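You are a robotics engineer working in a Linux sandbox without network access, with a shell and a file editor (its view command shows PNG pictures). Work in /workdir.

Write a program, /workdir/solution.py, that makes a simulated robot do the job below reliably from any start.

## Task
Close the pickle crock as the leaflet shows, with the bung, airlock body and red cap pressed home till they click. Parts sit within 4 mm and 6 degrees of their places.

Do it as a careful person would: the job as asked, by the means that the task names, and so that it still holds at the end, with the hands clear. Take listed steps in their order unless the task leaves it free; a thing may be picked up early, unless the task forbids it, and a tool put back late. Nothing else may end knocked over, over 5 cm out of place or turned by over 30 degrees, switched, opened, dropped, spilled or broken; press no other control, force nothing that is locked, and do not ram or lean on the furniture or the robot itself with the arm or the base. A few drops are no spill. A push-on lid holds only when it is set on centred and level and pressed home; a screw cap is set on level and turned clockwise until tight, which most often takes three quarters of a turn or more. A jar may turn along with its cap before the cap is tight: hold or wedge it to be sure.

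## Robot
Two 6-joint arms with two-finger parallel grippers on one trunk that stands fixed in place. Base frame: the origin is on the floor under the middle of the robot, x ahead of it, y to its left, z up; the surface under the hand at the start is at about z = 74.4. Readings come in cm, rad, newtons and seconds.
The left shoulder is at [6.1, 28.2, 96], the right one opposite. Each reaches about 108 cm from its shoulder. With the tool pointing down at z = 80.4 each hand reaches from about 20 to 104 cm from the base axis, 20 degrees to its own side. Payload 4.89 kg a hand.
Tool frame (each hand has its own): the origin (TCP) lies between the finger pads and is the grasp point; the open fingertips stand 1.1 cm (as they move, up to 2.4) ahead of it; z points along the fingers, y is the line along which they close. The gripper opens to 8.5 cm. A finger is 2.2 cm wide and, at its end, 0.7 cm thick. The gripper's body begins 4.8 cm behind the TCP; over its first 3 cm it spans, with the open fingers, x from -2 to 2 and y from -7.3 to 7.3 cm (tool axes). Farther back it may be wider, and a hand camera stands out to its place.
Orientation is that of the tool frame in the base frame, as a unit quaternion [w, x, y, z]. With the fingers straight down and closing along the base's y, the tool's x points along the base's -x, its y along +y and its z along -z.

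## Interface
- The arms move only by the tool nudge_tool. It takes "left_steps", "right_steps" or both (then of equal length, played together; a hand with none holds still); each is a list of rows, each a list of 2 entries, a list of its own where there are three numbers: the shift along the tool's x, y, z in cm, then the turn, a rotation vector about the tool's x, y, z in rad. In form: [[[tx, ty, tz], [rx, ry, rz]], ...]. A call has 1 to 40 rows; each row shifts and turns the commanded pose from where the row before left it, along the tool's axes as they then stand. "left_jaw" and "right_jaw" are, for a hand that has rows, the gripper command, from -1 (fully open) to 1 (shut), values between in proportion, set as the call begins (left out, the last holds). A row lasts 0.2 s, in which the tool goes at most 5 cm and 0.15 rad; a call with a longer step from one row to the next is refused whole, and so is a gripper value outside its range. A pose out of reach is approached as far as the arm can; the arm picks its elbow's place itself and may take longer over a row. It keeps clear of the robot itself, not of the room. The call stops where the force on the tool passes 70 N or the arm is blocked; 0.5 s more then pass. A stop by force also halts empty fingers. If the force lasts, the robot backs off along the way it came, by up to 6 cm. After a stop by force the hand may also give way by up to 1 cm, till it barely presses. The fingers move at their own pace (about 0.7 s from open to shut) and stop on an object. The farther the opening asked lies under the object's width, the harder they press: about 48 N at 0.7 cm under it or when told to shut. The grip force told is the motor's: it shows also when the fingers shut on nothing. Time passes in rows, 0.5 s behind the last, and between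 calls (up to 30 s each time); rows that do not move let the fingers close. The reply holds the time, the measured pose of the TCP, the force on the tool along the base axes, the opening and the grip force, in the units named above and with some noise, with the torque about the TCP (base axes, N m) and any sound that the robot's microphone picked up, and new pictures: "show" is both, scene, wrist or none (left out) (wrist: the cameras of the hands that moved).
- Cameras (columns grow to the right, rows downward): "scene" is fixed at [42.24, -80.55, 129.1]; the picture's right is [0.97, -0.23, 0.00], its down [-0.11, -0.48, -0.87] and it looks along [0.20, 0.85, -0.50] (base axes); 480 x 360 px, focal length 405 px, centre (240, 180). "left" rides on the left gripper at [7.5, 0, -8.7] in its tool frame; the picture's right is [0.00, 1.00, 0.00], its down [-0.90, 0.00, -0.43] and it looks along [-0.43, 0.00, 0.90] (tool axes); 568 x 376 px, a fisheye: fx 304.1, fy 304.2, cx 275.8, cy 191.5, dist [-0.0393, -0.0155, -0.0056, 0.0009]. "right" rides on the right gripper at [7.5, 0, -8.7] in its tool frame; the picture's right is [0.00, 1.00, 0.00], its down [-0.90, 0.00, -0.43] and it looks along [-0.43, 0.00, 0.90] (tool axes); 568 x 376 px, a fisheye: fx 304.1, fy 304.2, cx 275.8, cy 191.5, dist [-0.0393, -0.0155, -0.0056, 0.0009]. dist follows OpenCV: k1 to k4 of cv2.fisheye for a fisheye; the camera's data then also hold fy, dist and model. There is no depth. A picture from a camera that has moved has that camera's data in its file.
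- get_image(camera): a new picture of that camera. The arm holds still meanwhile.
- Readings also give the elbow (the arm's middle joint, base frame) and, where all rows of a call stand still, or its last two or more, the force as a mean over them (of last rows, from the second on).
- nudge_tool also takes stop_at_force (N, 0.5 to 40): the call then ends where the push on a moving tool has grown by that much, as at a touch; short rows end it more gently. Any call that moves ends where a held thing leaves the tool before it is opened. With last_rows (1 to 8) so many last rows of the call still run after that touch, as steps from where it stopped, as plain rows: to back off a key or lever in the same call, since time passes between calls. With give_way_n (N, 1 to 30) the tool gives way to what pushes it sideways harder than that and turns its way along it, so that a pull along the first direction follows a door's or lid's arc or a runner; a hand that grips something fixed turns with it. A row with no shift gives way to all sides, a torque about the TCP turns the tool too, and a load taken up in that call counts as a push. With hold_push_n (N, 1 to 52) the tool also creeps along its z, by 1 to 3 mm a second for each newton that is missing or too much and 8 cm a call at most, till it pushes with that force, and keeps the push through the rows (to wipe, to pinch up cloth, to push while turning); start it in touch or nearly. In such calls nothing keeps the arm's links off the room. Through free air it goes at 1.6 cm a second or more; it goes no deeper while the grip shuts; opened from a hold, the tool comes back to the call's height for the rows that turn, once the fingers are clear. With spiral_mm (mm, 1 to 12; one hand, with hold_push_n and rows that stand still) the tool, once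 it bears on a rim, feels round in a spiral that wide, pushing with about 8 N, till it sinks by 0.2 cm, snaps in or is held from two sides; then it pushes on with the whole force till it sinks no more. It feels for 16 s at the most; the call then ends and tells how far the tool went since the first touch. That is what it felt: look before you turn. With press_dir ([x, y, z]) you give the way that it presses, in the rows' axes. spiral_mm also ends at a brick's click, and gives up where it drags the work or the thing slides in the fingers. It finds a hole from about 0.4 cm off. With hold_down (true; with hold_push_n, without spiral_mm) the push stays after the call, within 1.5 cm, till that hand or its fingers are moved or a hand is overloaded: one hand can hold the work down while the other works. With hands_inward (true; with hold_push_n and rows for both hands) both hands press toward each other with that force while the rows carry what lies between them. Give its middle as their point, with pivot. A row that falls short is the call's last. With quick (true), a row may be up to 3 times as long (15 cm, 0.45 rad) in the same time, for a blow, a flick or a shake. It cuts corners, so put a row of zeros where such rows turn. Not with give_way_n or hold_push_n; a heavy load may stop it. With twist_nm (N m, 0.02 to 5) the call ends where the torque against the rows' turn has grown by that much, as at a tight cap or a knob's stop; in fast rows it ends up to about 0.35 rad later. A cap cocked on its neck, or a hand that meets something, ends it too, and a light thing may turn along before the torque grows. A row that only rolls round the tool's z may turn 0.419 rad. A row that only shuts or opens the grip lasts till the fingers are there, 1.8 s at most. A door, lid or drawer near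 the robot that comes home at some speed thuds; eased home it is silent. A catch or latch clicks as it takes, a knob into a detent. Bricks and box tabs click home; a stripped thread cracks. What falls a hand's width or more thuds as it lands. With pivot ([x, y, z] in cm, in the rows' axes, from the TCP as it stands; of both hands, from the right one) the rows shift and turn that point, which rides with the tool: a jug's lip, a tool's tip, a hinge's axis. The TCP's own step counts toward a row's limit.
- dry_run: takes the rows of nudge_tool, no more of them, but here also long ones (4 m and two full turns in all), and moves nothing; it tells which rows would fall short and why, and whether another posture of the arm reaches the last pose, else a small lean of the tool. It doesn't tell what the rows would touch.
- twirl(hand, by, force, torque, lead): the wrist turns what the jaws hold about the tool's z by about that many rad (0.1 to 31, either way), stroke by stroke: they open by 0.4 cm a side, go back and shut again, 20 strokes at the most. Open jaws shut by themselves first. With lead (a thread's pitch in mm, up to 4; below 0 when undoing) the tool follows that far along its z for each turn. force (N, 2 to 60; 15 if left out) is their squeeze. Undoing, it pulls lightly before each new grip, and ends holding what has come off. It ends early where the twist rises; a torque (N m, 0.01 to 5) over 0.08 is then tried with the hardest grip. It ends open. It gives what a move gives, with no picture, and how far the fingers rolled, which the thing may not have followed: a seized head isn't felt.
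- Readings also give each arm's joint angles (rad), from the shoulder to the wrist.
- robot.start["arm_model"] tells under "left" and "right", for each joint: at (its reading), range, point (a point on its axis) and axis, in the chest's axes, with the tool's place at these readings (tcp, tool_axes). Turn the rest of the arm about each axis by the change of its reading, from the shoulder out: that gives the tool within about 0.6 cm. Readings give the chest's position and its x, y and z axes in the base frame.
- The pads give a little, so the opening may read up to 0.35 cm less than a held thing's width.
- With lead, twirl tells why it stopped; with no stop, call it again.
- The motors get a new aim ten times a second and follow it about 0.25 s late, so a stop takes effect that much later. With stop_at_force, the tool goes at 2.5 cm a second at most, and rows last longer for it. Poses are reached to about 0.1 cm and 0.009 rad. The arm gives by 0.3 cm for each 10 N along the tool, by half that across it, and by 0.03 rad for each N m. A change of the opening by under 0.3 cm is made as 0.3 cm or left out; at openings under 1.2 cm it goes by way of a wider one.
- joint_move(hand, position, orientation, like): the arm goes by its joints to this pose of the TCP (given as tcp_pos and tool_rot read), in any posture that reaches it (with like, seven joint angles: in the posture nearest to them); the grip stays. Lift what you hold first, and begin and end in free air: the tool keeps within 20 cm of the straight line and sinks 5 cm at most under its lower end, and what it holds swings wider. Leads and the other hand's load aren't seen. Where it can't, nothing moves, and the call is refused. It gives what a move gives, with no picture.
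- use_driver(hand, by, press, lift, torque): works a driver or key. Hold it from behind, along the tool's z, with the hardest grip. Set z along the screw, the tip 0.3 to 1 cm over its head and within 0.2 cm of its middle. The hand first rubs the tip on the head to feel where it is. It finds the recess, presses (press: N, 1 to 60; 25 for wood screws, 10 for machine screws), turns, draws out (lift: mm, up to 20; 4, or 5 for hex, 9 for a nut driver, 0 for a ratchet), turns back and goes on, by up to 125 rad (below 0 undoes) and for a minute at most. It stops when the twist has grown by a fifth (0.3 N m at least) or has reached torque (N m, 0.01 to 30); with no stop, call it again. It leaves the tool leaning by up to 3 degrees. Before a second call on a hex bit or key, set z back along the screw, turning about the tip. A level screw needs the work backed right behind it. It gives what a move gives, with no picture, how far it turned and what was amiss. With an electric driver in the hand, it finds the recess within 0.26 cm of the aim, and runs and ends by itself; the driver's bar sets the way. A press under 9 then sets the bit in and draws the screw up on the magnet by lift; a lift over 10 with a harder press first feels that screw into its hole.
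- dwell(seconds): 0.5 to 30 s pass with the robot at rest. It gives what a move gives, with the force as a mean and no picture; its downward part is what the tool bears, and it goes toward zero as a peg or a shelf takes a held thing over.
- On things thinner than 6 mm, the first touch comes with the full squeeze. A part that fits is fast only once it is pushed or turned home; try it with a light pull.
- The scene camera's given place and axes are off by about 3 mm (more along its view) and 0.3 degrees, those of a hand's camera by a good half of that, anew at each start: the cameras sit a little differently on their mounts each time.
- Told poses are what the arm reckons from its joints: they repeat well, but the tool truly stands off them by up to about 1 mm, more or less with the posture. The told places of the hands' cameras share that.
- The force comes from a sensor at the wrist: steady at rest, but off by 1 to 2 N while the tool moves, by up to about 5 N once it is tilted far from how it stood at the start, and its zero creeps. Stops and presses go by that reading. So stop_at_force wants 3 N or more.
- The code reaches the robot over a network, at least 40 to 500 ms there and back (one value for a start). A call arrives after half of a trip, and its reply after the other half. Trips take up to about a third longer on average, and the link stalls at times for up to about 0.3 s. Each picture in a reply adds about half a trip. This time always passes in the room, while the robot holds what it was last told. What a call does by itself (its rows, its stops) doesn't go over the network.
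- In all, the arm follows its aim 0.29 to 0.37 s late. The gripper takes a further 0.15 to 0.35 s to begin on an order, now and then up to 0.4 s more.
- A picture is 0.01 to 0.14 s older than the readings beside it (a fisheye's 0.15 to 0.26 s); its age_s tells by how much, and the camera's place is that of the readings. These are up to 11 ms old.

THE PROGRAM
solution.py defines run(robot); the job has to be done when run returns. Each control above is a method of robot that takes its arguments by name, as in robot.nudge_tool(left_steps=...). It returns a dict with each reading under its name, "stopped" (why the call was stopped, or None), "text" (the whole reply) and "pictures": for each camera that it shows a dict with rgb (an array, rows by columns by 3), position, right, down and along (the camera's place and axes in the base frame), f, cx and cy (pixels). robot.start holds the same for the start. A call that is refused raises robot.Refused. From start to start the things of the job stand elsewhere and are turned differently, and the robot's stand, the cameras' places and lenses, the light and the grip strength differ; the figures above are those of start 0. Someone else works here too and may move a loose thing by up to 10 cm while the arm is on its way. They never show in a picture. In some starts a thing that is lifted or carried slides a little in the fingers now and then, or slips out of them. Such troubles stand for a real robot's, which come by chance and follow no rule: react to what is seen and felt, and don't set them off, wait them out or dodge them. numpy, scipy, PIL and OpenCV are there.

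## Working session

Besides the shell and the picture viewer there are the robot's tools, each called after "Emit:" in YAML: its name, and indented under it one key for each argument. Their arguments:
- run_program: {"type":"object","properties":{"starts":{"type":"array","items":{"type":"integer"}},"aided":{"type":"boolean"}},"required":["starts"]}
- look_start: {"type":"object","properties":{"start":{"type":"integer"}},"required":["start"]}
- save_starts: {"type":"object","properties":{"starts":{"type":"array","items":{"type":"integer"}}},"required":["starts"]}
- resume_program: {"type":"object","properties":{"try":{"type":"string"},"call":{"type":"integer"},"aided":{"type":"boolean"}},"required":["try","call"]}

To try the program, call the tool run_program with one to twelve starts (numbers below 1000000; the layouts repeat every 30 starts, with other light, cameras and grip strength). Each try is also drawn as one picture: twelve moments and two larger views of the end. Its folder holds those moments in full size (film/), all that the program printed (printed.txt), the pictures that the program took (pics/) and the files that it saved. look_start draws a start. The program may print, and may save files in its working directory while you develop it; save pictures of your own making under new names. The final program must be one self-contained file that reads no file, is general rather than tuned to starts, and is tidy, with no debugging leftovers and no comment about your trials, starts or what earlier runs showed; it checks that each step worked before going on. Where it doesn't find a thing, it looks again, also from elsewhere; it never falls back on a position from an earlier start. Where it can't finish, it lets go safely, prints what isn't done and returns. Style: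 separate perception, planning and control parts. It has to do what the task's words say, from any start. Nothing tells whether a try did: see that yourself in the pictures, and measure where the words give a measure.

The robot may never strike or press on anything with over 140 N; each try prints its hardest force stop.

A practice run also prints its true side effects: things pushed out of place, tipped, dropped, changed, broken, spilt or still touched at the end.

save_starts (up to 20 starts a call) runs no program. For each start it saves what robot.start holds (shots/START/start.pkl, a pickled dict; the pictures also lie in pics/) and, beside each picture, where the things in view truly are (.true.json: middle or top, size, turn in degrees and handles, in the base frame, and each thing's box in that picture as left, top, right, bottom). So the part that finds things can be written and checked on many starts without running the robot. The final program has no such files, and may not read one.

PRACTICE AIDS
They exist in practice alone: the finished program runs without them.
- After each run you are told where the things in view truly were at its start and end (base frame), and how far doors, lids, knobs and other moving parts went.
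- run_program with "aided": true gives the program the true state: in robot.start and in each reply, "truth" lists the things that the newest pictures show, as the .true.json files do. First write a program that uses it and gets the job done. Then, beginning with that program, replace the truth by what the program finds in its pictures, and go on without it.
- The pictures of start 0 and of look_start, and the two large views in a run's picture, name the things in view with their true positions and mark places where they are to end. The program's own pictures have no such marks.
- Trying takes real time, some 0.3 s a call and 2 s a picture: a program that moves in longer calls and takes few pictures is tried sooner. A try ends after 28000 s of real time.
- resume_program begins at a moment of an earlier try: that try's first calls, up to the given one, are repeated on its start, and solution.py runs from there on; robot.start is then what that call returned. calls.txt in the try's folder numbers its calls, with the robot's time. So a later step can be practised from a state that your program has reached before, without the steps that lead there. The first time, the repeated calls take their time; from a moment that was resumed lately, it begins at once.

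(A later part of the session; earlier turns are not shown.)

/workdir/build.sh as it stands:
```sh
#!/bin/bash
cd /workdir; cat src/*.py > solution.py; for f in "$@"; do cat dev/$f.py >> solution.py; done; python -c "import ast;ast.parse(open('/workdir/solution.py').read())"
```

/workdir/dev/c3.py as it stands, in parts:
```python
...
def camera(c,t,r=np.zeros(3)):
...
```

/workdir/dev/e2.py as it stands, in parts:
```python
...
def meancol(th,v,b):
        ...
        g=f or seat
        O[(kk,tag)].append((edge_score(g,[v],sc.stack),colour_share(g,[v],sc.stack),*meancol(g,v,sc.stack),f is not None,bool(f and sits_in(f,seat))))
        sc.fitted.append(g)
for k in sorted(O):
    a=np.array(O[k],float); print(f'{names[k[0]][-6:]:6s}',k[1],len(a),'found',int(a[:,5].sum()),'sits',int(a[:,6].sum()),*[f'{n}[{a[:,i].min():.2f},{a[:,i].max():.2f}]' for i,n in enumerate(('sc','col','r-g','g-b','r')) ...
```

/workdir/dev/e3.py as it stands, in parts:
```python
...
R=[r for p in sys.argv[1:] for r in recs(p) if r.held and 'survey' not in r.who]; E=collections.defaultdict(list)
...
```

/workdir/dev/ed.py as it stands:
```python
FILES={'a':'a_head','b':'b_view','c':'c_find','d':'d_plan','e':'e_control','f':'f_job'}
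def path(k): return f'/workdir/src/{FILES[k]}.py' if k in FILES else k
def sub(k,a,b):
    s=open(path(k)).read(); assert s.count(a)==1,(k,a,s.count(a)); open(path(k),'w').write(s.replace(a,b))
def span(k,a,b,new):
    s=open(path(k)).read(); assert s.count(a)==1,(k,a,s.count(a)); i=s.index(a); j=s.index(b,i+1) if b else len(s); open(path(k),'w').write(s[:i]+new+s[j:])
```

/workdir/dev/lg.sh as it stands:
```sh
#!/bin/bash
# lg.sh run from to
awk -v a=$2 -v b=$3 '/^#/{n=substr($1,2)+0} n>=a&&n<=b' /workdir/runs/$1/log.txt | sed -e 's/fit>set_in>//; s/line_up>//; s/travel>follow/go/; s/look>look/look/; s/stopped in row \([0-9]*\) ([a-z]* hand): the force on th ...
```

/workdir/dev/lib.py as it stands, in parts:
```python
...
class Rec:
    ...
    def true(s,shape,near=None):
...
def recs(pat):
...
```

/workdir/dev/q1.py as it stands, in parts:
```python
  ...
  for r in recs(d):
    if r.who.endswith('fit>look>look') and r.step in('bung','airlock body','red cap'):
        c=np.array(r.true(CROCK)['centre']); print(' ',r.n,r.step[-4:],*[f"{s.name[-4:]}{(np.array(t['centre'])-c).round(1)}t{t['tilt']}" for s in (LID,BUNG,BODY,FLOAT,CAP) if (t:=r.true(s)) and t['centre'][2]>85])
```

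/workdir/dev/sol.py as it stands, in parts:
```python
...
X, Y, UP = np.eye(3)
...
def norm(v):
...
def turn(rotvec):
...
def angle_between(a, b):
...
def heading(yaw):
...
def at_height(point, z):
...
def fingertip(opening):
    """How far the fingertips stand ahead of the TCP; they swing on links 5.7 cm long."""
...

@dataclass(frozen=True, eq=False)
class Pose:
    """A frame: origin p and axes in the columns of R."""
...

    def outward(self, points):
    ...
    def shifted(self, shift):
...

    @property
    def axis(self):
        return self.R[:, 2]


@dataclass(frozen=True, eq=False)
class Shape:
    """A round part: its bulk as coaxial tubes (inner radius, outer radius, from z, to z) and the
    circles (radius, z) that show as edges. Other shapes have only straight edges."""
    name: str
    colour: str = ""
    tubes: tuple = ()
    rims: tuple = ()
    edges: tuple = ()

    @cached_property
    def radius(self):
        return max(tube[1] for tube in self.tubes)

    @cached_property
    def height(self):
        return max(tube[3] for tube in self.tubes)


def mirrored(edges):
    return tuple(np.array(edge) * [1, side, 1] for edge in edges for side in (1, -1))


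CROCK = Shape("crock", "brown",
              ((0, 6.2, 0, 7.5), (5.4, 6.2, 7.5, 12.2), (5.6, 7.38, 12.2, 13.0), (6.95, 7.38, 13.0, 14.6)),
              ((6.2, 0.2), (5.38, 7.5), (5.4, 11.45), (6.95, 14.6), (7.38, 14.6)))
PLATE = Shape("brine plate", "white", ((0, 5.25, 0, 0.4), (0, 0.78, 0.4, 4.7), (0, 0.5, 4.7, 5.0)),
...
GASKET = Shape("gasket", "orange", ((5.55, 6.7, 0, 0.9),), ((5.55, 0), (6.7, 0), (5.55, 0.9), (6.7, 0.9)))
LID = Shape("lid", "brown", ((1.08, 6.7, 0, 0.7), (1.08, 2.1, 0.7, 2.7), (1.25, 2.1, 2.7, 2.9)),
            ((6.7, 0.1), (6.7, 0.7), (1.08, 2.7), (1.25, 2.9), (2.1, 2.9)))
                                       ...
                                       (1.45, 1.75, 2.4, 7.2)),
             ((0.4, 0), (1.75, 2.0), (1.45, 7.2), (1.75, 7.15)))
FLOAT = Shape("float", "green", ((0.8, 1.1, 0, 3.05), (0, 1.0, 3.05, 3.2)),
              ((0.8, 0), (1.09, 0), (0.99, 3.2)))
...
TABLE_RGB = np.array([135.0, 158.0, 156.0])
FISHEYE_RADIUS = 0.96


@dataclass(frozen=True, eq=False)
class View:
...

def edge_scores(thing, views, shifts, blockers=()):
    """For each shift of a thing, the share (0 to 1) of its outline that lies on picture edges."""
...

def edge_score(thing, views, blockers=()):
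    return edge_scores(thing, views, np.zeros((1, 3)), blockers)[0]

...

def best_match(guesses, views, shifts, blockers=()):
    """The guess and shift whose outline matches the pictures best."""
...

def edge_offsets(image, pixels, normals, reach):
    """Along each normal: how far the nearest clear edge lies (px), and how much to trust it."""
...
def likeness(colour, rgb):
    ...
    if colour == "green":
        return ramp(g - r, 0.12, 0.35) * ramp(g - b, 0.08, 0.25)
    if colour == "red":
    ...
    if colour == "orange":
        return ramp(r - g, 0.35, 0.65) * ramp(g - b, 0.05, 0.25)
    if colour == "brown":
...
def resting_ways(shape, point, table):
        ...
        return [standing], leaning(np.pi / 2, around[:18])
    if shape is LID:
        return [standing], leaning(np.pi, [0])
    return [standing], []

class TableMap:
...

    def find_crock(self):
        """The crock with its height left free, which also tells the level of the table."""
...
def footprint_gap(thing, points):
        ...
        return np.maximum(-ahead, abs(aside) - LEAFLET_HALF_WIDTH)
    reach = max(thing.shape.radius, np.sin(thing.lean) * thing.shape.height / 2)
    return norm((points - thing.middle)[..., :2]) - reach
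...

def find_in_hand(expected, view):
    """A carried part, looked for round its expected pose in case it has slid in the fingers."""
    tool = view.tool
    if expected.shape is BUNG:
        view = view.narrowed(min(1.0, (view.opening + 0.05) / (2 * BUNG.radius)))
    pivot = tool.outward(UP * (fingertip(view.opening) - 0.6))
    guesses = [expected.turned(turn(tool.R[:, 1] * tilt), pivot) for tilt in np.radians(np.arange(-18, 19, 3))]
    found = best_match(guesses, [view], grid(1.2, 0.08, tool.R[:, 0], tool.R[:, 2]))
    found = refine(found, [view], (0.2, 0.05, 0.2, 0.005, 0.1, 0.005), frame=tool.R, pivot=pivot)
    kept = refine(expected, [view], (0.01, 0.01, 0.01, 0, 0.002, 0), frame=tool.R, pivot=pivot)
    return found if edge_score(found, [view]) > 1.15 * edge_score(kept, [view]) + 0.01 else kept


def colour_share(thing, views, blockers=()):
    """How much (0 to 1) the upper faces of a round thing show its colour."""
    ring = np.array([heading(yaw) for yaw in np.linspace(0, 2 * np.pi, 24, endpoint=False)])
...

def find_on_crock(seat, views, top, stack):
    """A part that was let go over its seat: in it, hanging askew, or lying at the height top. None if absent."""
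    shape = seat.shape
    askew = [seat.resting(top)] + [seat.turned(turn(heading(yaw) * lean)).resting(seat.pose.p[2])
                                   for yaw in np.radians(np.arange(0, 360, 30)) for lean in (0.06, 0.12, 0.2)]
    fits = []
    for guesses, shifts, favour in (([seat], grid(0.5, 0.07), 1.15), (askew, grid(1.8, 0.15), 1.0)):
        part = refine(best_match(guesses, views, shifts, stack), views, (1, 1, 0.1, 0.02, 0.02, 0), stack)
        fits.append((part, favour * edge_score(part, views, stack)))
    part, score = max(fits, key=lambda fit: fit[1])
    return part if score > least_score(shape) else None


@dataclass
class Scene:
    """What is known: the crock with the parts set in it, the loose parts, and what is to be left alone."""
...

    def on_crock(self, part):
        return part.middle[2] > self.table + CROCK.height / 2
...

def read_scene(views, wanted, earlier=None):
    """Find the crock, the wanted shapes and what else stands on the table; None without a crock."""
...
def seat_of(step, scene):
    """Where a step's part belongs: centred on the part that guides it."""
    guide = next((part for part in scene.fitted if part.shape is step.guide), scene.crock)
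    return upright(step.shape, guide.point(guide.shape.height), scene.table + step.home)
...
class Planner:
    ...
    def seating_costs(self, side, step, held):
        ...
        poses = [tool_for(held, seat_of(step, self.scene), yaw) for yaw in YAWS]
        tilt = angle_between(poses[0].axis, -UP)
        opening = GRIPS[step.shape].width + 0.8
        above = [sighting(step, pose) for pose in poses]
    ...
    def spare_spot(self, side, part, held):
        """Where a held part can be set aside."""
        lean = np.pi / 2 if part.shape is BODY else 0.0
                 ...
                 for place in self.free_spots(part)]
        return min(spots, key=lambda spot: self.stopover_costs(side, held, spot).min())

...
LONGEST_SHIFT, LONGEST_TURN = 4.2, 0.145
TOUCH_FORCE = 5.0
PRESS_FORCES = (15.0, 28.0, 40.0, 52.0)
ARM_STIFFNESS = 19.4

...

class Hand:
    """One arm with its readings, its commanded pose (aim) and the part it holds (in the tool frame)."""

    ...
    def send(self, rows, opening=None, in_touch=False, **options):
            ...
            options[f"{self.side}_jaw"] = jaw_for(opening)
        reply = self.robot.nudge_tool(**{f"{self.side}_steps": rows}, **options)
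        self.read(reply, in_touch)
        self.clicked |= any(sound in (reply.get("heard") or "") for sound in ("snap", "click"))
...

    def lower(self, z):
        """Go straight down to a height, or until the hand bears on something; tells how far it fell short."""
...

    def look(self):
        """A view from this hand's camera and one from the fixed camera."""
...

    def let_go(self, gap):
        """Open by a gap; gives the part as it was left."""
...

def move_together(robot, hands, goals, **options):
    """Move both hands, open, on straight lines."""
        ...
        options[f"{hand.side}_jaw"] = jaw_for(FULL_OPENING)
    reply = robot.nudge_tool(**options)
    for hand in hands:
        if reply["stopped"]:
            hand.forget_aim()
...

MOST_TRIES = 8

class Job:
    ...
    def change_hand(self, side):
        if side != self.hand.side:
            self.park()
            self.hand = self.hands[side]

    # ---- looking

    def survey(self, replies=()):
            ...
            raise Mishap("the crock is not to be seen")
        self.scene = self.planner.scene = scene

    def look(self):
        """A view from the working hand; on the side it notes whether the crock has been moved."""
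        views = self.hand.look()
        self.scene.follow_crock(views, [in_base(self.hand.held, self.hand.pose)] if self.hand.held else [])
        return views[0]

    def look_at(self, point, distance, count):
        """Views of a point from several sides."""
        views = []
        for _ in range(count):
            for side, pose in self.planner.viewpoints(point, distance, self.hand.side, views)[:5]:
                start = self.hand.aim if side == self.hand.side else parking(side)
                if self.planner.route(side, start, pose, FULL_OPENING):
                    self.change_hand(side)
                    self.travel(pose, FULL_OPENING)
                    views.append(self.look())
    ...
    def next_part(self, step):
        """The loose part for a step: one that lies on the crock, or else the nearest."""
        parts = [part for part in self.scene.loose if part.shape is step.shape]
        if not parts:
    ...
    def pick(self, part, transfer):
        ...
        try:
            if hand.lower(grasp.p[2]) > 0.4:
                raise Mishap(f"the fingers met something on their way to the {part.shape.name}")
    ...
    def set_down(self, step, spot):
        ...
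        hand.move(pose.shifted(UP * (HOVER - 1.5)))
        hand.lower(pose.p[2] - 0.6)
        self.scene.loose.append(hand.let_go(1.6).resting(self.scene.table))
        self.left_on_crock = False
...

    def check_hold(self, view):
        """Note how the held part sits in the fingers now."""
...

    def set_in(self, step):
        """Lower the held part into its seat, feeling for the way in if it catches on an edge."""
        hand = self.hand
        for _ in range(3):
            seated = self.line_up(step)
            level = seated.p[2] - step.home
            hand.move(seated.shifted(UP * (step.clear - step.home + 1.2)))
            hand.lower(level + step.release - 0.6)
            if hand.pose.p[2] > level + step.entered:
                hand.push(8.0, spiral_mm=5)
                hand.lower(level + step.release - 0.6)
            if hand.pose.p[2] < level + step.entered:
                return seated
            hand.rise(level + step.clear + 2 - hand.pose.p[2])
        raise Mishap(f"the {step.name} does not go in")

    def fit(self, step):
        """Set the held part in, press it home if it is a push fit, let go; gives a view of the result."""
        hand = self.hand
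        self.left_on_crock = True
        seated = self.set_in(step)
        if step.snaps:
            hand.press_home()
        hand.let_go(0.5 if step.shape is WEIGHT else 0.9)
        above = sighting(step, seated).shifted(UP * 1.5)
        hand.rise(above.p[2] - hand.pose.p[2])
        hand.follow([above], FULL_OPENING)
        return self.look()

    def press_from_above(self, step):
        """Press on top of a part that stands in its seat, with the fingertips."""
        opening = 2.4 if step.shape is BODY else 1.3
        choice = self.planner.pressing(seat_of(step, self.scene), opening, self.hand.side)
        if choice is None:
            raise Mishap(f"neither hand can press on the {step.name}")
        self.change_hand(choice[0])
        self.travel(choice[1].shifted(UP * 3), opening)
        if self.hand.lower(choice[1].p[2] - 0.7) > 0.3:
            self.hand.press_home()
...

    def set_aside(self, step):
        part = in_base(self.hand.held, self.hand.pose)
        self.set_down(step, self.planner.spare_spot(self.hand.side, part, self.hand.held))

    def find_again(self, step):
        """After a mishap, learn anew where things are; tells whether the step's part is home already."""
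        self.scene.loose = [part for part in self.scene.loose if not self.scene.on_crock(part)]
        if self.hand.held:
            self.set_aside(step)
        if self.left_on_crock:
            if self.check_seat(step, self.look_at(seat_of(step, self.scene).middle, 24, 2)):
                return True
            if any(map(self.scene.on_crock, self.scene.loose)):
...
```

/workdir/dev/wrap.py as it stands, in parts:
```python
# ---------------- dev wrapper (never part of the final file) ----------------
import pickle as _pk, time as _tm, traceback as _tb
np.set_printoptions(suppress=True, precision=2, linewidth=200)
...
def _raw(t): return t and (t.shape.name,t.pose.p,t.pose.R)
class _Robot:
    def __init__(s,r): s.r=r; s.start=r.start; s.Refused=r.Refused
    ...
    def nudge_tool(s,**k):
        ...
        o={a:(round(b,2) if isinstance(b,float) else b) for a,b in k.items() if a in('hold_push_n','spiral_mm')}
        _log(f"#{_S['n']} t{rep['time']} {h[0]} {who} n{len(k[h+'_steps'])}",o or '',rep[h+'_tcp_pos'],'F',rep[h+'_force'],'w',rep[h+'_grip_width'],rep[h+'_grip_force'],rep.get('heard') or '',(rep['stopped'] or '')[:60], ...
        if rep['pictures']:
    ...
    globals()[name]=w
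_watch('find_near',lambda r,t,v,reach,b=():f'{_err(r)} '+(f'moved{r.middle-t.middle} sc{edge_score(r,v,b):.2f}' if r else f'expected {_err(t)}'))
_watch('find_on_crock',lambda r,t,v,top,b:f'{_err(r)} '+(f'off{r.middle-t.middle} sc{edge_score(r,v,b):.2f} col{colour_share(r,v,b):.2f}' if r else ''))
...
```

```bash
cd /workdir/dev && python - <<'E'
from ed import *
sub('a','((0.4, 0), (1.75, 2.0), (1.45, 7.2), (1.75, 7.15)))','((0.4, 0), (1.76, 2.03), (1.43, 7.1), (1.75, 7.15)))')
span('b','def edge_scores(','def edge_score(thing','''def edge_support(thing, views, shifts, blockers=()):
    """For each shift of a thing, how many points of its outline lie on picture edges; and of how many."""
    total, count = np.zeros(len(shifts)), 0.0
    for view in views:
        points, normals = outline(thing, view, blockers)
        if len(points) < 6:
            continue
        edges = view.tint_edges if thing.shape is BODY else view.colour_edges
        field = sample(edges, view.project(points + shifts[:, None]))
        doubled = np.stack([normals[:, 0] ** 2 - normals[:, 1] ** 2, 2 * normals.prod(1)], -1)
        along = np.maximum((field * doubled).sum(-1), 0)
        weight = np.clip((40 / norm(view.camera.p - thing.middle)) ** 2, 0.4, 1.0)
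        total += weight * (along ** 3 / ((field ** 2).sum(-1) + 1e-6)).sum(1)
        count += weight * len(points)
    return total, count


def edge_scores(thing, views, shifts, blockers=()):
    """For each shift of a thing, the share (0 to 1) of its outline that lies on picture edges."""
    total, count = edge_support(thing, views, shifts, blockers)
    return total / (count + FEW_POINTS)


''')
sub('b','return edge_scores(thing, views, np.zeros((1, 3)), blockers)[0]','return edge_scores(thing, views, NO_SHIFT, blockers)[0]')
sub('b','FISHEYE_RADIUS = 0.96\n','FISHEYE_RADIUS = 0.96\nFEW_POINTS = 12\nNO_SHIFT = np.zeros((1, 3))\n')
span('b','def best_match(','def edge_offsets','''def best_match(guesses, views, shifts, blockers=(), doubt=0.0):
    """The guess and shift whose outline matches the pictures best; doubt weighs against long shifts."""
    scores = np.array([edge_scores(guess, views, shifts, blockers) for guess in guesses]) / (1 + doubt * norm(shifts))
    which, shift = np.unravel_index(scores.argmax(), scores.shape)
    return guesses[which].shifted(shifts[shift])


''')
span('c','def find_in_hand(','def colour_share','''def find_in_hand(expected, view):
    """A carried part: where it is expected, unless it has clearly slid or also turned in the fingers."""
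    tool = view.tool
    views = [view.narrowed(min(1.0, (view.opening + 0.05) / (2 * BUNG.radius))) if expected.shape is BUNG else view]
    pivot = tool.outward(UP * (fingertip(view.opening) - 0.6))
    shifts = grid(1.2, 0.08, tool.R[:, 0], tool.R[:, 2])
    turned = [expected.turned(turn(tool.R[:, 1] * tilt), pivot) for tilt in np.radians(np.arange(-18, 19, 3))]
    ways = ((expected, (0.01, 0.01, 0.01, 0, 0.002, 0), 1.35),
            (best_match([expected], views, shifts, doubt=0.2), (0.1, 0.05, 0.1, 0, 0.002, 0), 1.2),
            (best_match(turned, views, shifts, doubt=0.2), (0.2, 0.05, 0.2, 0.005, 0.1, 0.005), 1.0))
    fits = [(refine(guess, views, freedom, frame=tool.R, pivot=pivot), favour) for guess, freedom, favour in ways]
    return max(fits, key=lambda fit: fit[1] * edge_score(fit[0], views))[0]


''')
sub('c','''def find_on_crock(''','''def showing_through(part, views, stack):
    """The share of the stack's edges that still show where a part would hide them."""
    sums = np.zeros(2)
    for thing in stack:
        others = [other for other in stack if other is not thing]
        for blockers, sign in ((others, 1), (others + [part], -1)):
            sums += sign * np.hstack(edge_support(thing, views, NO_SHIFT, blockers))
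    return sums[0] / (sums[1] + FEW_POINTS)


def find_on_crock(''')
sub('c','return ramp(r - g, 0.35, 0.65) * ramp(g - b, 0.05, 0.25)','return ramp(r - g, 0.3, 0.55) * ramp(g - b, 0.03, 0.18) * ramp(r, -0.4, -0.1)')
sub('c','''    if shape is LID:
        return [standing], leaning(np.pi, [0])
''','')
sub('e2.py','colour_share(g,[v],sc.stack),*meancol(g,v,sc.stack)','colour_share(g,[v],sc.stack),showing_through(g,[v],sc.stack),*meancol(g,v,sc.stack)[::2]')
sub('e2.py',"('sc','col','r-g','g-b','r')","('sc','col','thru','r-g','r')")
E
python e3.py '010*' '009*' | grep -v none; python e2.py '010*'
```

```text
airlock body asis 5 [ 0.04  0.01 -0.04 -0.61  0.45] [0.04 0.02 0.04 0.36 0.05] [0.08 0.05 0.07 0.93]
airlock body pert 5 [ 0.04  0.01 -0.05 -0.62  0.46] [0.05 0.02 0.03 0.36 0.05] [0.11 0.04 0.1  0.93]
brine plate  asis 10 [ 0.04  0.01 -0.03  0.1   0.51] [0.05 0.03 0.07 0.37 0.04] [0.12 0.06 0.14 0.98]
brine plate  pert 10 [ 0.04  0.   -0.03  0.1   0.52] [0.05 0.03 0.07 0.37 0.04] [0.12 0.06 0.14 0.98]
bung         asis 13 [-0.04 -0.    0.03  0.05  0.31] [0.06 0.03 0.06 0.26 0.05] [0.13 0.06 0.11 0.7 ]
bung         pert 13 [-0.04 -0.01  0.03  0.05  0.32] [0.06 0.04 0.07 0.26 0.05] [0.1  0.08 0.15 0.7 ]
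float        asis 7 [-0.02  0.02 -0.03 -0.1   0.45] [0.04 0.04 0.09 0.72 0.03] [0.08 0.09 0.14 1.86]
float        pert 7 [ 0.01  0.02 -0.07 -0.1   0.45] [0.09 0.05 0.17 0.72 0.03] [0.14 0.1  0.3  1.86]
gasket       asis 9 [-0.06 -0.02  0.1  -0.05  0.41] [0.03 0.03 0.07 0.65 0.01] [0.11 0.07 0.2  1.88]
gasket       pert 9 [-0.06 -0.02  0.1  -0.05  0.41] [0.04 0.03 0.07 0.65 0.02] [0.11 0.07 0.2  1.88]
lid          asis 9 [ 0.    0.02 -0.01  0.54  0.39] [0.04 0.04 0.06 0.43 0.04] [0.08 0.07 0.13 1.25]
lid          pert 9 [ 0.01  0.01 -0.03  0.42  0.4 ] [0.05 0.04 0.04 0.38 0.03] [0.09 0.06 0.11 1.3 ]
red cap      asis 5 [-0.   -0.01 -0.06  0.15  0.4 ] [0.05 0.05 0.08 0.08 0.04] [0.07 0.09 0.15 0.26]
red cap      pert 5 [ 0.   -0.01 -0.07  0.15  0.41] [0.05 0.05 0.08 0.08 0.04] [0.08 0.09 0.16 0.26]
weight       asis 20 [-0.03  0.01  0.05  0.11  0.48] [0.06 0.04 0.06 0.21 0.03] [0.13 0.09 0.14 0.76]
weight       pert 20 [-0.06  0.01  0.08  0.11  0.5 ] [0.04 0.04 0.06 0.21 0.02] [0.13 0.08 0.17 0.76]
 plate + 6 found 6 sits 6 sc[0.32,0.37] col[0.56,0.73] thru[0.12,0.28] r-g[0.11,0.13] r[0.30,0.39]
weight + 6 found 6 sits 6 sc[0.47,0.50] col[0.45,0.95] thru[0.00,0.04] r-g[-0.25,-0.05] r[-0.72,-0.09]
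weight - 6 found 0 sits 0 sc[0.03,0.06] col[0.00,0.00] thru[0.00,0.03] r-g[0.10,0.11] r[0.09,0.25]
weight + 6 found 6 sits 6 sc[0.46,0.54] col[0.28,0.93] thru[0.05,0.09] r-g[-0.28,0.02] r[-0.47,0.19]
weight - 6 found 6 sits 0 sc[0.20,0.28] col[0.48,0.96] thru[0.47,0.50] r-g[-0.25,-0.09] r[-0.77,-0.15]
gasket + 5 found 5 sits 5 sc[0.49,0.54] col[0.95,0.96] thru[0.01,0.08] r-g[0.70,0.86] r[0.28,0.40]
gasket - 6 found 6 sits 5 sc[0.27,0.31] col[0.02,0.09] thru[0.05,0.49] r-g[0.58,0.67] r[-0.64,-0.47]
lid    + 5 found 5 sits 5 sc[0.47,0.49] col[0.13,0.90] thru[0.03,0.08] r-g[0.09,0.52] r[-0.12,0.34]
lid    - 5 found 5 sits 5 sc[0.25,0.28] col[0.08,0.17] thru[0.44,0.50] r-g[-0.04,0.13] r[-0.69,-0.49]
bung   + 5 found 5 sits 5 sc[0.56,0.59] col[0.96,0.96] thru[0.10,0.13] r-g[0.04,0.10] r[-0.99,-0.90]
bung   - 5 found 1 sits 0 sc[0.01,0.24] col[0.26,0.34] thru[0.28,0.51] r-g[0.09,0.51] r[-0.09,0.33]
k body + 5 found 5 sits 4 sc[0.36,0.57] col[0.95,0.98] thru[0.05,0.17] r-g[0.02,0.12] r[0.16,0.40]
k body - 5 found 5 sits 0 sc[0.12,0.15] col[0.45,0.96] thru[0.46,0.53] r-g[0.01,0.25] r[0.03,0.27]
float  + 5 found 5 sits 5 sc[0.23,0.31] col[0.00,0.96] thru[0.00,0.00] r-g[-0.40,-0.14] r[-0.28,0.03]
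float  - 5 found 1 sits 0 sc[0.00,0.24] col[0.00,0.00] thru[0.00,0.36] r-g[nan,nan] r[nan,nan]
ed cap + 5 found 5 sits 4 sc[0.35,0.44] col[0.49,0.97] thru[0.05,0.08] r-g[0.40,0.80] r[0.30,0.43]
ed cap - 5 found 1 sits 0 sc[0.05,0.26] col[0.00,0.00] thru[0.41,0.51] r-g[-0.09,-0.04] r[-0.12,0.07]
numpy/_core/fromnumeric.py:3860: RuntimeWarning: Mean of empty slice.
  return _methods._mean(a, axis=axis, dtype=dtype,
numpy/_core/_methods.py:136: RuntimeWarning: invalid value encountered in divide
  ret = um.true_divide(
```

```bash
cd /workdir/dev && python - <<'E'
from ed import *
sub('c','return ramp(g - r, 0.12, 0.35) * ramp(g - b, 0.08, 0.25)','return ramp(g - r, 0.05, 0.22) * ramp(g - b, 0.05, 0.18)')
span('c','def find_on_crock(','@dataclass\nclass Scene','''def find_on_crock(seat, views, top, stack):
    """A part that was let go over its seat: in it, hanging askew, or lying at the height top. None if absent."""
    shape = seat.shape
    askew = [seat.resting(top)] + [seat.turned(turn(heading(yaw) * lean)).resting(seat.pose.p[2])
                                   for yaw in np.radians(np.arange(0, 360, 30)) for lean in (0.06, 0.12, 0.2)]
    best, best_score = None, 0.65 * least_score(shape)
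    for guesses, shifts, favour in (([seat], grid(0.5, 0.07), 1.2), (askew, grid(1.8, 0.15), 1.0)):
        part = refine(best_match(guesses, views, shifts, stack), views, (1, 1, 0.1, 0.02, 0.02, 0), stack)
        score = favour * (edge_score(part, views, stack) - 0.55 * showing_through(part, views, stack))
        if score > best_score and (shape not in (GASKET, FLOAT) or colour_share(part, views, stack) > 0.25):
            best, best_score = part, score
    return best


''')
E
python e2.py '010*' 2>/dev/null | cut -c1-90; sed -n 1,12p ../runs/010_start13/log.txt | cut -c1-220; ./lg.sh 010_start13 7 32 170
```

```text
 plate + 6 found 6 sits 6 sc[0.32,0.37] col[0.56,0.73] thru[0.12,0.28] r-g[0.11,0.13] r[0.
weight + 6 found 6 sits 6 sc[0.47,0.50] col[0.45,0.95] thru[0.00,0.04] r-g[-0.25,-0.05] r[
weight - 6 found 0 sits 0 sc[0.03,0.06] col[0.00,0.00] thru[0.00,0.03] r-g[0.10,0.11] r[0.
weight + 6 found 6 sits 6 sc[0.46,0.54] col[0.28,0.93] thru[0.05,0.09] r-g[-0.28,0.02] r[-
weight - 6 found 0 sits 0 sc[0.05,0.11] col[0.34,0.94] thru[0.46,0.50] r-g[-0.20,0.04] r[-
gasket + 5 found 5 sits 5 sc[0.49,0.54] col[0.95,0.96] thru[0.01,0.08] r-g[0.70,0.86] r[0.
gasket - 6 found 0 sits 0 sc[0.17,0.19] col[0.02,0.08] thru[0.01,0.05] r-g[0.56,0.68] r[-0
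lid    + 5 found 5 sits 5 sc[0.47,0.49] col[0.13,0.90] thru[0.03,0.08] r-g[0.09,0.52] r[-0
lid    - 5 found 0 sits 0 sc[0.19,0.22] col[0.10,0.19] thru[0.44,0.50] r-g[-0.00,0.24] r[-
bung   + 5 found 5 sits 5 sc[0.56,0.59] col[0.96,0.96] thru[0.10,0.13] r-g[0.04,0.10] r[-0
bung   - 5 found 0 sits 0 sc[0.01,0.11] col[0.26,0.34] thru[0.28,0.41] r-g[0.08,0.51] r[-0
k body + 5 found 5 sits 5 sc[0.31,0.57] col[0.92,0.98] thru[0.05,0.17] r-g[-0.00,0.12] r[0
k body - 5 found 0 sits 0 sc[0.09,0.13] col[0.80,0.96] thru[0.50,0.56] r-g[0.03,0.11] r[0.
float  + 5 found 4 sits 4 sc[0.08,0.31] col[0.14,0.96] thru[0.00,0.00] r-g[-0.40,-0.14] r[
float  - 5 found 0 sits 0 sc[0.00,0.04] col[0.00,0.00] thru[0.00,0.00] r-g[nan,nan] r[nan,
ed cap + 5 found 5 sits 4 sc[0.35,0.44] col[0.49,0.97] thru[0.05,0.08] r-g[0.40,0.80] r[0.
ed cap - 5 found 0 sits 0 sc[0.05,0.09] col[0.00,0.00] thru[0.37,0.51] r-g[-0.07,-0.04] r[
#1 t2.9 l attempt>survey>move_together n10  [71.96, 39.07, 108.04] F [1.0, -0.5, -0.2] w 8.51 0.0   
#2 t6.0 l attempt>survey>move_together n8  [72.0, 14.0, 108.04] F [0.7, -0.9, -0.2] w 8.51 0.0   
#3 t9.3 l attempt>survey>move_together n9  [46.04, 13.96, 108.06] F [0.8, -0.3, 0.4] w 8.51 0.0   
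#4 t12.3 l attempt>survey>move_together n8  [46.03, 39.07, 108.0] F [0.9, -0.8, -0.3] w 8.51 0.0   
#5 t14.7 l attempt>survey>move_together n5  [35.02, 38.98, 110.0] F [1.0, -0.2, -0.2] w 8.51 0.1   
    read_scene table 74.69 crock[55.3  5. ]; asket[84.9 19.7]; lid[84.7 -0.1]; plate[64.7 25.4]; eight[72.2  8.2]; eight[94.9 34.9]; d cap[ 80.7 -17.1]; float[ 58.2 -32.2]; bung[ 59.  -22.8];  body[ 60.  -14.5]L90; rktop
#6 t27.2 l attempt>pick>travel>follow n16  [64.72, 25.33, 85.21] F [0.4, -0.6, -0.1] w 3.15 0.1   
#7 t28.6 l attempt>pick>look>look n2  [64.72, 25.33, 85.24] F [0.8, -0.8, 0.1] w 3.15 0.0   
    find_near brine plate@[64.76 25.32 77.19] lean0 ERR[ 0.06  0.02 -0.11] truetilt0 moved[ 0.08 -0.04  0.  ] sc0.47
#8 t30.6 l attempt>pick>move n2  [64.85, 25.32, 83.72] F [0.9, -0.1, 0.7] w 3.15 0.1   
#9 t34.0 l attempt>pick>lower n12  [64.8, 25.29, 79.75] F [0.7, -1.0, 0.0] w 3.15 0.0   
#10 t35.8 l attempt>pick>take n2  [64.78, 25.29, 79.77] F [0.6, -0.3, 0.6] w 1.56 38.5   
#7 t28.6 l attempt>pick>look n2 [64.72, 25.33, 85.24] F [0.8, -0.8, 0.1] w 3.15 0.0 
 near brine plate@[64.76 25.32 77.19] lean0 ERR[ 0.06 0.02 -0.11] tt0 moved[ 0.08 -0.04 0. ] sc0.47
#8 t30.6 l attempt>pick>move n2 [64.85, 25.32, 83.72] F [0.9, -0.1, 0.7] w 3.15 0.1 
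#9 t34.0 l attempt>pick>lower n12 [64.8, 25.29, 79.75] F [0.7, -1.0, 0.0] w 3.15 0.0 
#10 t35.8 l attempt>pick>take n2 [64.78, 25.29, 79.77] F [0.6, -0.3, 0.6] w 1.56 38.5 
#11 t38.1 l attempt>pick>rise n6 [64.8, 25.34, 85.36] F [0.9, 0.0, -0.3] w 1.56 38.8 
#12 t41.1 l attempt>go n10 [57.47, 3.72, 98.36] F [0.4, 0.0, -0.8] w 1.56 37.9 
#13 t42.6 l attempt>look n2 [57.48, 3.75, 98.44] F [0.9, -0.4, -1.0] w 1.56 38.9 
 in_hand brine plate@[57.42 3.79 96. ] lean0 ERR[-0.08 0.09 -0. ] tt0 moved[ 0.06 -0.01 -0.13] sc0.49
 near crock@[55.27 5.05 82.03] lean0 ERR[-0.03 0.05 -0.07] tt0 moved[-0.04 0.03 0.03] sc0.54
#14 t44.9 l attempt>move n3 [55.33, 4.98, 95.49] F [0.3, -0.4, -0.4] w 1.56 38.5 
#15 t51.0 l attempt>lower n26 [55.37, 5.05, 87.26] F [1.0, 0.0, 1.1] w 1.56 38.0 TOUCH26
#16 t53.0 l attempt>fit>let_go n2 [55.37, 5.05, 87.25] F [0.6, 0.0, 0.3] w 2.49 0.1 
#17 t56.2 l attempt>fit>rise n11 [55.36, 5.02, 99.8] F [0.9, -0.2, -0.1] w 2.49 0.1 
#18 t58.0 l attempt>fit>follow n1 [57.53, 3.77, 99.74] F [0.4, 0.4, -0.1] w 8.51 0.0 
#19 t59.5 l attempt>fit>look n2 [57.53, 3.78, 99.75] F [0.6, 0.0, 0.2] w 8.51 0.1 
 near crock@[55.25 5.07 82.07] lean0 ERR[-0.05 0.07 -0.03] tt0 moved[-0.02 0.01 0.04] sc0.48
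 on_crock brine plate@[55.32 5.11 84.74] lean1 ERR[ 0.02 0.11 -0.06] tt0 off[ 0.07 0.05 -0.03] sc0.35 col0.56
 near brine plate@[55.33 5.1 84.77] lean0 ERR[ 0.03 0.1 -0.03] tt0 moved[0.08 0.03 0. ] sc0.33
#20 t63.4 l attempt>pick>go n9 [72.25, 8.13, 82.76] F [1.3, -0.4, 0.1] w 7.45 0.1 
#21 t64.9 l attempt>pick>look n2 [72.26, 8.16, 82.79] F [1.0, -0.2, 0.5] w 7.45 0.1 
 near weight@[72.19 8.17 75.62] lean0 ERR[-0.11 0.07 -0.08] tt0 moved[-0.03 0.02 0. ] sc0.46
#22 t66.7 l attempt>pick>move n2 [72.27, 8.19, 81.29] F [1.7, -0.3, 0.1] w 7.45 0.0 
#23 t70.2 l attempt>pick>lower n12 [72.23, 8.2, 77.28] F [0.4, 0.2, 0.0] w 7.45 0.0 
#24 t72.8 l attempt>pick>take n2 [72.24, 8.21, 77.3] F [0.9, 0.2, 0.1] w 5.79 51.7 
#25 t75.1 l attempt>pick>rise n6 [72.22, 8.21, 82.88] F [0.7, -0.1, -1.5] w 5.79 52.2 
#26 t78.2 l attempt>go n10 [55.39, 5.07, 93.93] F [0.6, 0.0, -0.6] w 5.79 52.2 
#27 t79.7 l attempt>look n2 [55.38, 5.07, 93.94] F [1.1, -0.1, -0.3] w 5.79 51.7 
 in_hand weight@[55.43 5.03 92.2 ] lean1 ERR[ 0.03 0.03 -0.1 ] tt0 moved[-0.09 -0.01 0.06] sc0.49
 near crock@[55.3 5.03 82.05] lean0 ERR[-0. 0.03 -0.05] tt0 moved[ 0.05 -0.04 -0.02] sc0.44
 near brine plate@[55.33 5.12 84.75] lean0 ERR[ 0.03 0.12 -0.05] tt0 moved[-0.05 0.06 0. ] sc0.39
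#28 t81.5 l attempt>move n1 [55.25, 5.11, 93.12] F [1.7, 0.1, -0.8] w 5.79 51.7 
#29 t87.4 l attempt>lower n24 [55.36, 5.09, 85.42] F [1.6, -0.8, 0.0] w 5.79 52.3 TOUCH24
#30 t89.2 l attempt>fit>let_go n2 [55.35, 5.09, 85.43] F [1.1, -0.3, 0.6] w 6.29 0.0 
#31 t92.1 l attempt>fit>rise n9 [55.32, 5.1, 95.42] F [1.1, -0.5, 0.0] w 6.29 0.0 
#32 t94.0 l attempt>fit>follow n1 [55.35, 5.09, 95.43] F [1.3, -0.2, -0.8] w 8.47 0.0 
```

```bash
cd /workdir/dev && cat > q2.py <<'E'
from lib import *
for r in recs(sys.argv[1]):
    if r.who.endswith('fit>look>look') and r.step=='float':
        v=r.view(); t=r.true(FLOAT); th=upright(FLOAT,t['centre'],t['centre'][2]-1.6)
        c=sample(v.colours,v.project(th.point(3.2)+grid(.5,.25))); rr,g,b=np.median(np.log((c+10)/(TABLE_RGB+10)),0)
        sc=Scene(r.stack[0],r.stack[1:],[],[]); st=STEPS[7]; sc.refit([v],[seat_of(st,sc)]); seat=seat_of(st,sc)
        p=refine(best_match([seat],[v],grid(.5,.07),sc.stack),[v],(1,1,.1,.02,.02,0),sc.stack)
        print(r.d[-8:],f'g-r {g-rr:.2f} g-b {g-b:.2f}',len(outline(th,v,r.stack)[0]),edge_score(th,[v],r.stack).round(2),p.middle-th.middle,edge_score(p,[v],sc.stack).round(2),colour_share(p,[v],sc.stack).round(2),showing_through(p,[v],sc.stack).round(2))
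E
python q2.py '010*'
```

```text
0_start0 g-r 0.31 g-b 0.21 22 0.19 [ 0.14  -0.032 -0.045] 0.27 0.96 0.0
0_start1 g-r 0.24 g-b 0.16 19 0.2 [0.021 0.051 0.103] 0.23 0.81 0.0
_start13 g-r 0.40 g-b 0.26 18 0.08 [ 0.233  0.081 -0.044] 0.24 0.96 0.0
_start24 g-r 0.17 g-b 0.12 21 0.18 [-0.072 -0.051 -0.021] 0.31 0.38 0.0
_start27 g-r 0.14 g-b 0.09 20 0.18 [ 0.108 -0.038  0.035] 0.23 0.13 0.0
```

```bash
cd /workdir/dev && python - <<'E'
from ed import *
sub('c','return ramp(g - r, 0.05, 0.22) * ramp(g - b, 0.05, 0.18)','return ramp(g - r, 0.04, 0.17) * ramp(g - b, 0.03, 0.12)')
sub('c','''    def find_crock(self):''','''    def blind_spot(self, things, near, tried):
        """A free place on the worktop that the views show badly: near a point and away from those tried."""
        blind = np.exp(-sum(weight for _, weight in self.layers(1.3)))
        for thing in things:
            blind *= footprint_gap(thing, self.cells) > 1
        for place in tried:
            blind *= norm(self.cells - place) > 12
        rating = self.disc_mean(blind, 0, 2.5) / (1 + (norm(self.cells - near) / 20) ** 2)
        return self.cells[np.unravel_index(rating.argmax(), rating.shape)]

    def find_crock(self):''')
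sub('c','''    reach = max(thing.shape.radius, np.sin''','''    if thing.shape is GASKET:
        return np.maximum(np.hypot(ahead, aside) - GASKET.radius, GASKET.tubes[0][0] - np.hypot(ahead, aside))
    reach = max(thing.shape.radius, np.sin''')

sub('e','''        reply = self.robot.nudge_tool(**{f"{self.side}_steps": rows}, **options)
''','''        reply = nudge(self.robot, [self], **{f"{self.side}_steps": rows}, **options)
''')
sub('e','''    reply = robot.nudge_tool(**options)
    for hand in hands:
        if reply''','''    reply = nudge(robot, hands, **options)
    for hand in hands:
        if reply''')
sub('e','''class Hand:
''','''def nudge(robot, hands, **arguments):
    try:
        return robot.nudge_tool(**arguments)
    except robot.Refused as refusal:
        for hand in hands:
            hand.forget_aim()
        raise Mishap(f"a move was refused ({refusal})") from refusal


class Hand:
''')
span('e','    def lower(self, z):','    def look(self):','''    def lower(self, goal):
        """Go straight down to a pose, or until the hand bears on something; tells whether it does."""
        for _ in range(4):
            before = self.pose.p[2]
            above = Pose(at_height(goal.p, self.aim.p[2]), goal.R)
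            poses = straight(above, goal, min(rows_needed(above, goal, 0.35), MOST_ROWS))
            if not self.send(self.rows_through(poses), in_touch=True, stop_at_force=TOUCH_FORCE)["stopped"]:
                return False
            self.aim, self.readings = Pose(at_height(goal.p, self.pose.p[2]), goal.R), min(self.readings, 2)
            if before - self.pose.p[2] < 0.1 or self.pose.p[2] - goal.p[2] < 0.9:
                break
        return True

''')
span('e','    def let_go(self, gap):','def move_together','''    @property
    def load(self):
        """The held part where it is now."""
        return in_base(self.held, self.pose)

    def let_go(self, gap):
        """Open by a gap; gives the part as it was left."""
        part, self.held = self.load, None
        self.send([STILL] * 2, GRIPS[part.shape].width + gap, in_touch=True)
        return part

    def push(self, force, **options):
        """Press straight down, gripping a held part firmly; the aim then lies as much deeper as the arm gives."""
        if self.held and self.squeeze < FIRM_SQUEEZE:
            self.send([STILL] * 2, 0.0, in_touch=True)
        self.send([STILL] * 8, in_touch=True, hold_push_n=force, press_dir=(-UP @ self.aim.R).tolist(), **options)
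        self.aim, self.readings = Pose(self.pose.p - UP * force / ARM_STIFFNESS, self.aim.R), 0

    def press_home(self):
        """Press harder and harder until something clicks."""
        for force in PRESS_FORCES:
            if not self.clicked:
                self.push(force)

    def ease_aside(self, shift):
        """Take the load off the hand and move it level."""
        here = Pose(self.pose.p, self.aim.R)
        self.send(self.rows_through([here] + straight(here, here.shifted(shift), 4)), in_touch=True)


''')
sub('e','TOUCH_FORCE = 5.0\n','TOUCH_FORCE = 5.0\nFIRM_SQUEEZE = 45.0\n')

sub('f','MOST_TRIES = 8','MOST_TRIES = 14')
sub('f','''        self.scene = self.planner.scene = scene

''','''        self.scene = self.planner.scene = scene
        return views

    def search(self, shape, views):
        """Look for a missing part on the lid and in the places that the views do not show well."""
        scene, tried = self.scene, []
        lid = scene.fitted_part(LID)
        if lid:
            close = self.look_at(lid.middle, 24, 2)
            scene.loose += filter(None, [find_on_lid(shape, close, scene)])
            views = views + close
        while len(tried) < MOST_SEARCHES and not scene.loose_parts(shape):
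            tried.append(TableMap(views, scene.table, scene.stack).blind_spot(scene.things(), scene.crock.middle, tried))
            views = views + self.look_at(tried[-1], 28, 1)
            scene.loose += filter(None, [TableMap(views, scene.table, scene.stack).find(shape, scene.things())])

''')
sub('f','MOST_TRIES = 14','MOST_TRIES = 14\nMOST_SEARCHES = 4')
sub('f','[in_base(self.hand.held, self.hand.pose)] if','[self.hand.load] if')
sub('f','parts = [part for part in self.scene.loose if part.shape is step.shape]','parts = self.scene.loose_parts(step.shape)')
sub('f','''            if hand.lower(grasp.p[2]) > 0.4:''','''            if hand.lower(grasp) and hand.pose.p[2] > grasp.p[2] + 0.4:''')
span('f','        hand.lower(pose.p[2] - 0.6)\n','    def check_hold','''        self.put_down(pose.shifted(UP * -0.6))

    def put_down(self, lowest):
        """Lower the held part until it rests, let go of it and draw back."""
        self.hand.lower(lowest)
        self.scene.loose.append(self.hand.let_go(1.6).resting(self.scene.table))
        self.left_on_crock = False
        self.hand.rise(HOVER)

''')
span('f','    def set_in(self, step):','        hand.let_go(0.5 if','''    def set_in(self, step):
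        """Lower the held part into its seat. If it catches on an edge, look again and then feel for the way in."""
        hand = self.hand

        def caught():
            return hand.load.pose.p[2] > self.scene.table + step.entered

        for earlier_tries in range(3):
            seated = self.line_up(step)
            over, lowest = (seated.shifted(UP * (height - step.home)) for height in (step.clear, step.release - 0.6))
            hand.move(over.shifted(UP * 1.7))
            hand.lower(over.shifted(UP * 0.6))
            hand.forget_aim()
            bears = hand.lower(lowest)
            if caught() and step.snaps:
                hand.push(PRESS_FORCES[0])
            if caught() and earlier_tries:
                hand.push(8.0, spiral_mm=4)
                bears = hand.lower(Pose(at_height(hand.pose.p, lowest.p[2]), lowest.R))
            if bears and not caught():
                return seated
            hand.rise(over.p[2] + 2 - hand.pose.p[2])
        raise Mishap(f"the {step.name} does not go in")

    def fit(self, step):
        """Set the held part in, press it home if it is a push fit, let go; gives a view of the result."""
        hand = self.hand
        self.left_on_crock = True
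        seated = self.set_in(step)
        if step.snaps:
            hand.press_home()
            off_axis = at_height(hand.load.middle - self.scene.crock.middle, 0)
            if norm(off_axis) > 0.2:
                hand.ease_aside(-0.8 * off_axis)
''')
sub('f','''        if self.hand.lower(choice[1].p[2] - 0.7) > 0.3:''','''        if self.hand.lower(choice[1].shifted(UP * -0.7)):''')
span('f','    def set_aside(self, step):','    def find_again','''    def set_aside(self, step):
        """Free the hand: set its part on a free place, or failing that on whatever lies under it."""
        hand = self.hand
        spot = self.planner.spare_spot(hand.side, hand.load, hand.held)
        try:
            if spot:
                self.set_down(step, spot)
        finally:
            if hand.held:
                self.put_down(hand.aim.shifted(hand.load.resting(self.scene.table - 0.6).middle - hand.load.middle))

''')
sub('f','''        self.park()
        self.survey()
        return False''','''        self.park()
        views = self.survey()
        if not self.scene.loose_parts(step.shape):
            self.search(step.shape, views)
        return False''')
sub('d','''        """Where a held part can be set aside."""''','''        """Where a held part can be set aside, or None."""''')
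sub('d','''self.stopover_costs(side, held, spot).min())''','''self.stopover_costs(side, held, spot).min(), default=None)''')
sub('d','''    guide = next((part for part in scene.fitted if part.shape is step.guide), scene.crock)''','''    guide = scene.fitted_part(step.guide) or scene.crock''')
sub('d','''        tilt = angle_between(poses[0].axis, -UP)
        opening = GRIPS[step.shape]''','''        tilt = angle_between(poses[0].axis, -UP)
        opening = GRIPS[step.shape]''')
sub('c','''    def on_crock(self, part):''','''    def fitted_part(self, shape):
        return next((part for part in self.fitted if part.shape is shape), None)

    def loose_parts(self, shape):
        return [part for part in self.loose if part.shape is shape]

    def on_crock(self, part):''')
sub('c','''def read_scene(views''','''def find_on_lid(shape, views, scene):
    """A small part that has fallen on the lid, or None."""
    lid = scene.fitted_part(LID)
    chart = TableMap(views, lid.pose.p[2] + LID.tubes[0][3], scene.stack)
    places = [at_height(lid.middle + 4.8 * heading(yaw), chart.table) for yaw in np.radians(np.arange(0, 360, 20))]
    places.sort(key=lambda place: -colour_share(upright(shape, place, chart.table + 2 - shape.height), views, scene.stack))
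    part, score = max((chart.fit_at(shape, place) for place in places[:3]), key=lambda fit: fit[1])
    return part if score > 1.5 * least_score(shape) else None


def read_scene(views''')
sub('wrap.py',"""'REACH' if 'out of reach' in rep['text'] else '')""","""'REACH' if 'out of reach' in rep['text'] else '',_foot(rep,h))""")
sub('wrap.py','class _Robot:','''def _foot(rep,h):
    j=_S['job']; H=j.hands[h].held
    if not H: return ''
    q=rep[h+'_tool_rot']; t=in_base(H,Pose(np.array(rep[h+'_tcp_pos']),Rotation.from_quat([*q[1:],q[0]]).as_matrix())); d=t.pose.p-j.scene.crock.pose.p
    return f'foot{d}' if norm(d[:2])<1.5 else ''
class _Robot:''')
sub('wrap.py',"(rep['stopped'] or '')[:60]","_re.sub(r'stopped in row (\\d+) .*force on the tool changed.*',r'TOUCH\\1',rep['stopped'] or '')[:90]")
sub('wrap.py',"import pickle as _pk,","import re as _re, pickle as _pk,")
sub('wrap.py',"lambda r,t,v,reach,b=():","lambda r,t,v,reach,b=(),*a:")
E
cd .. && ./build.sh wrap
```

```text
(no output)
```

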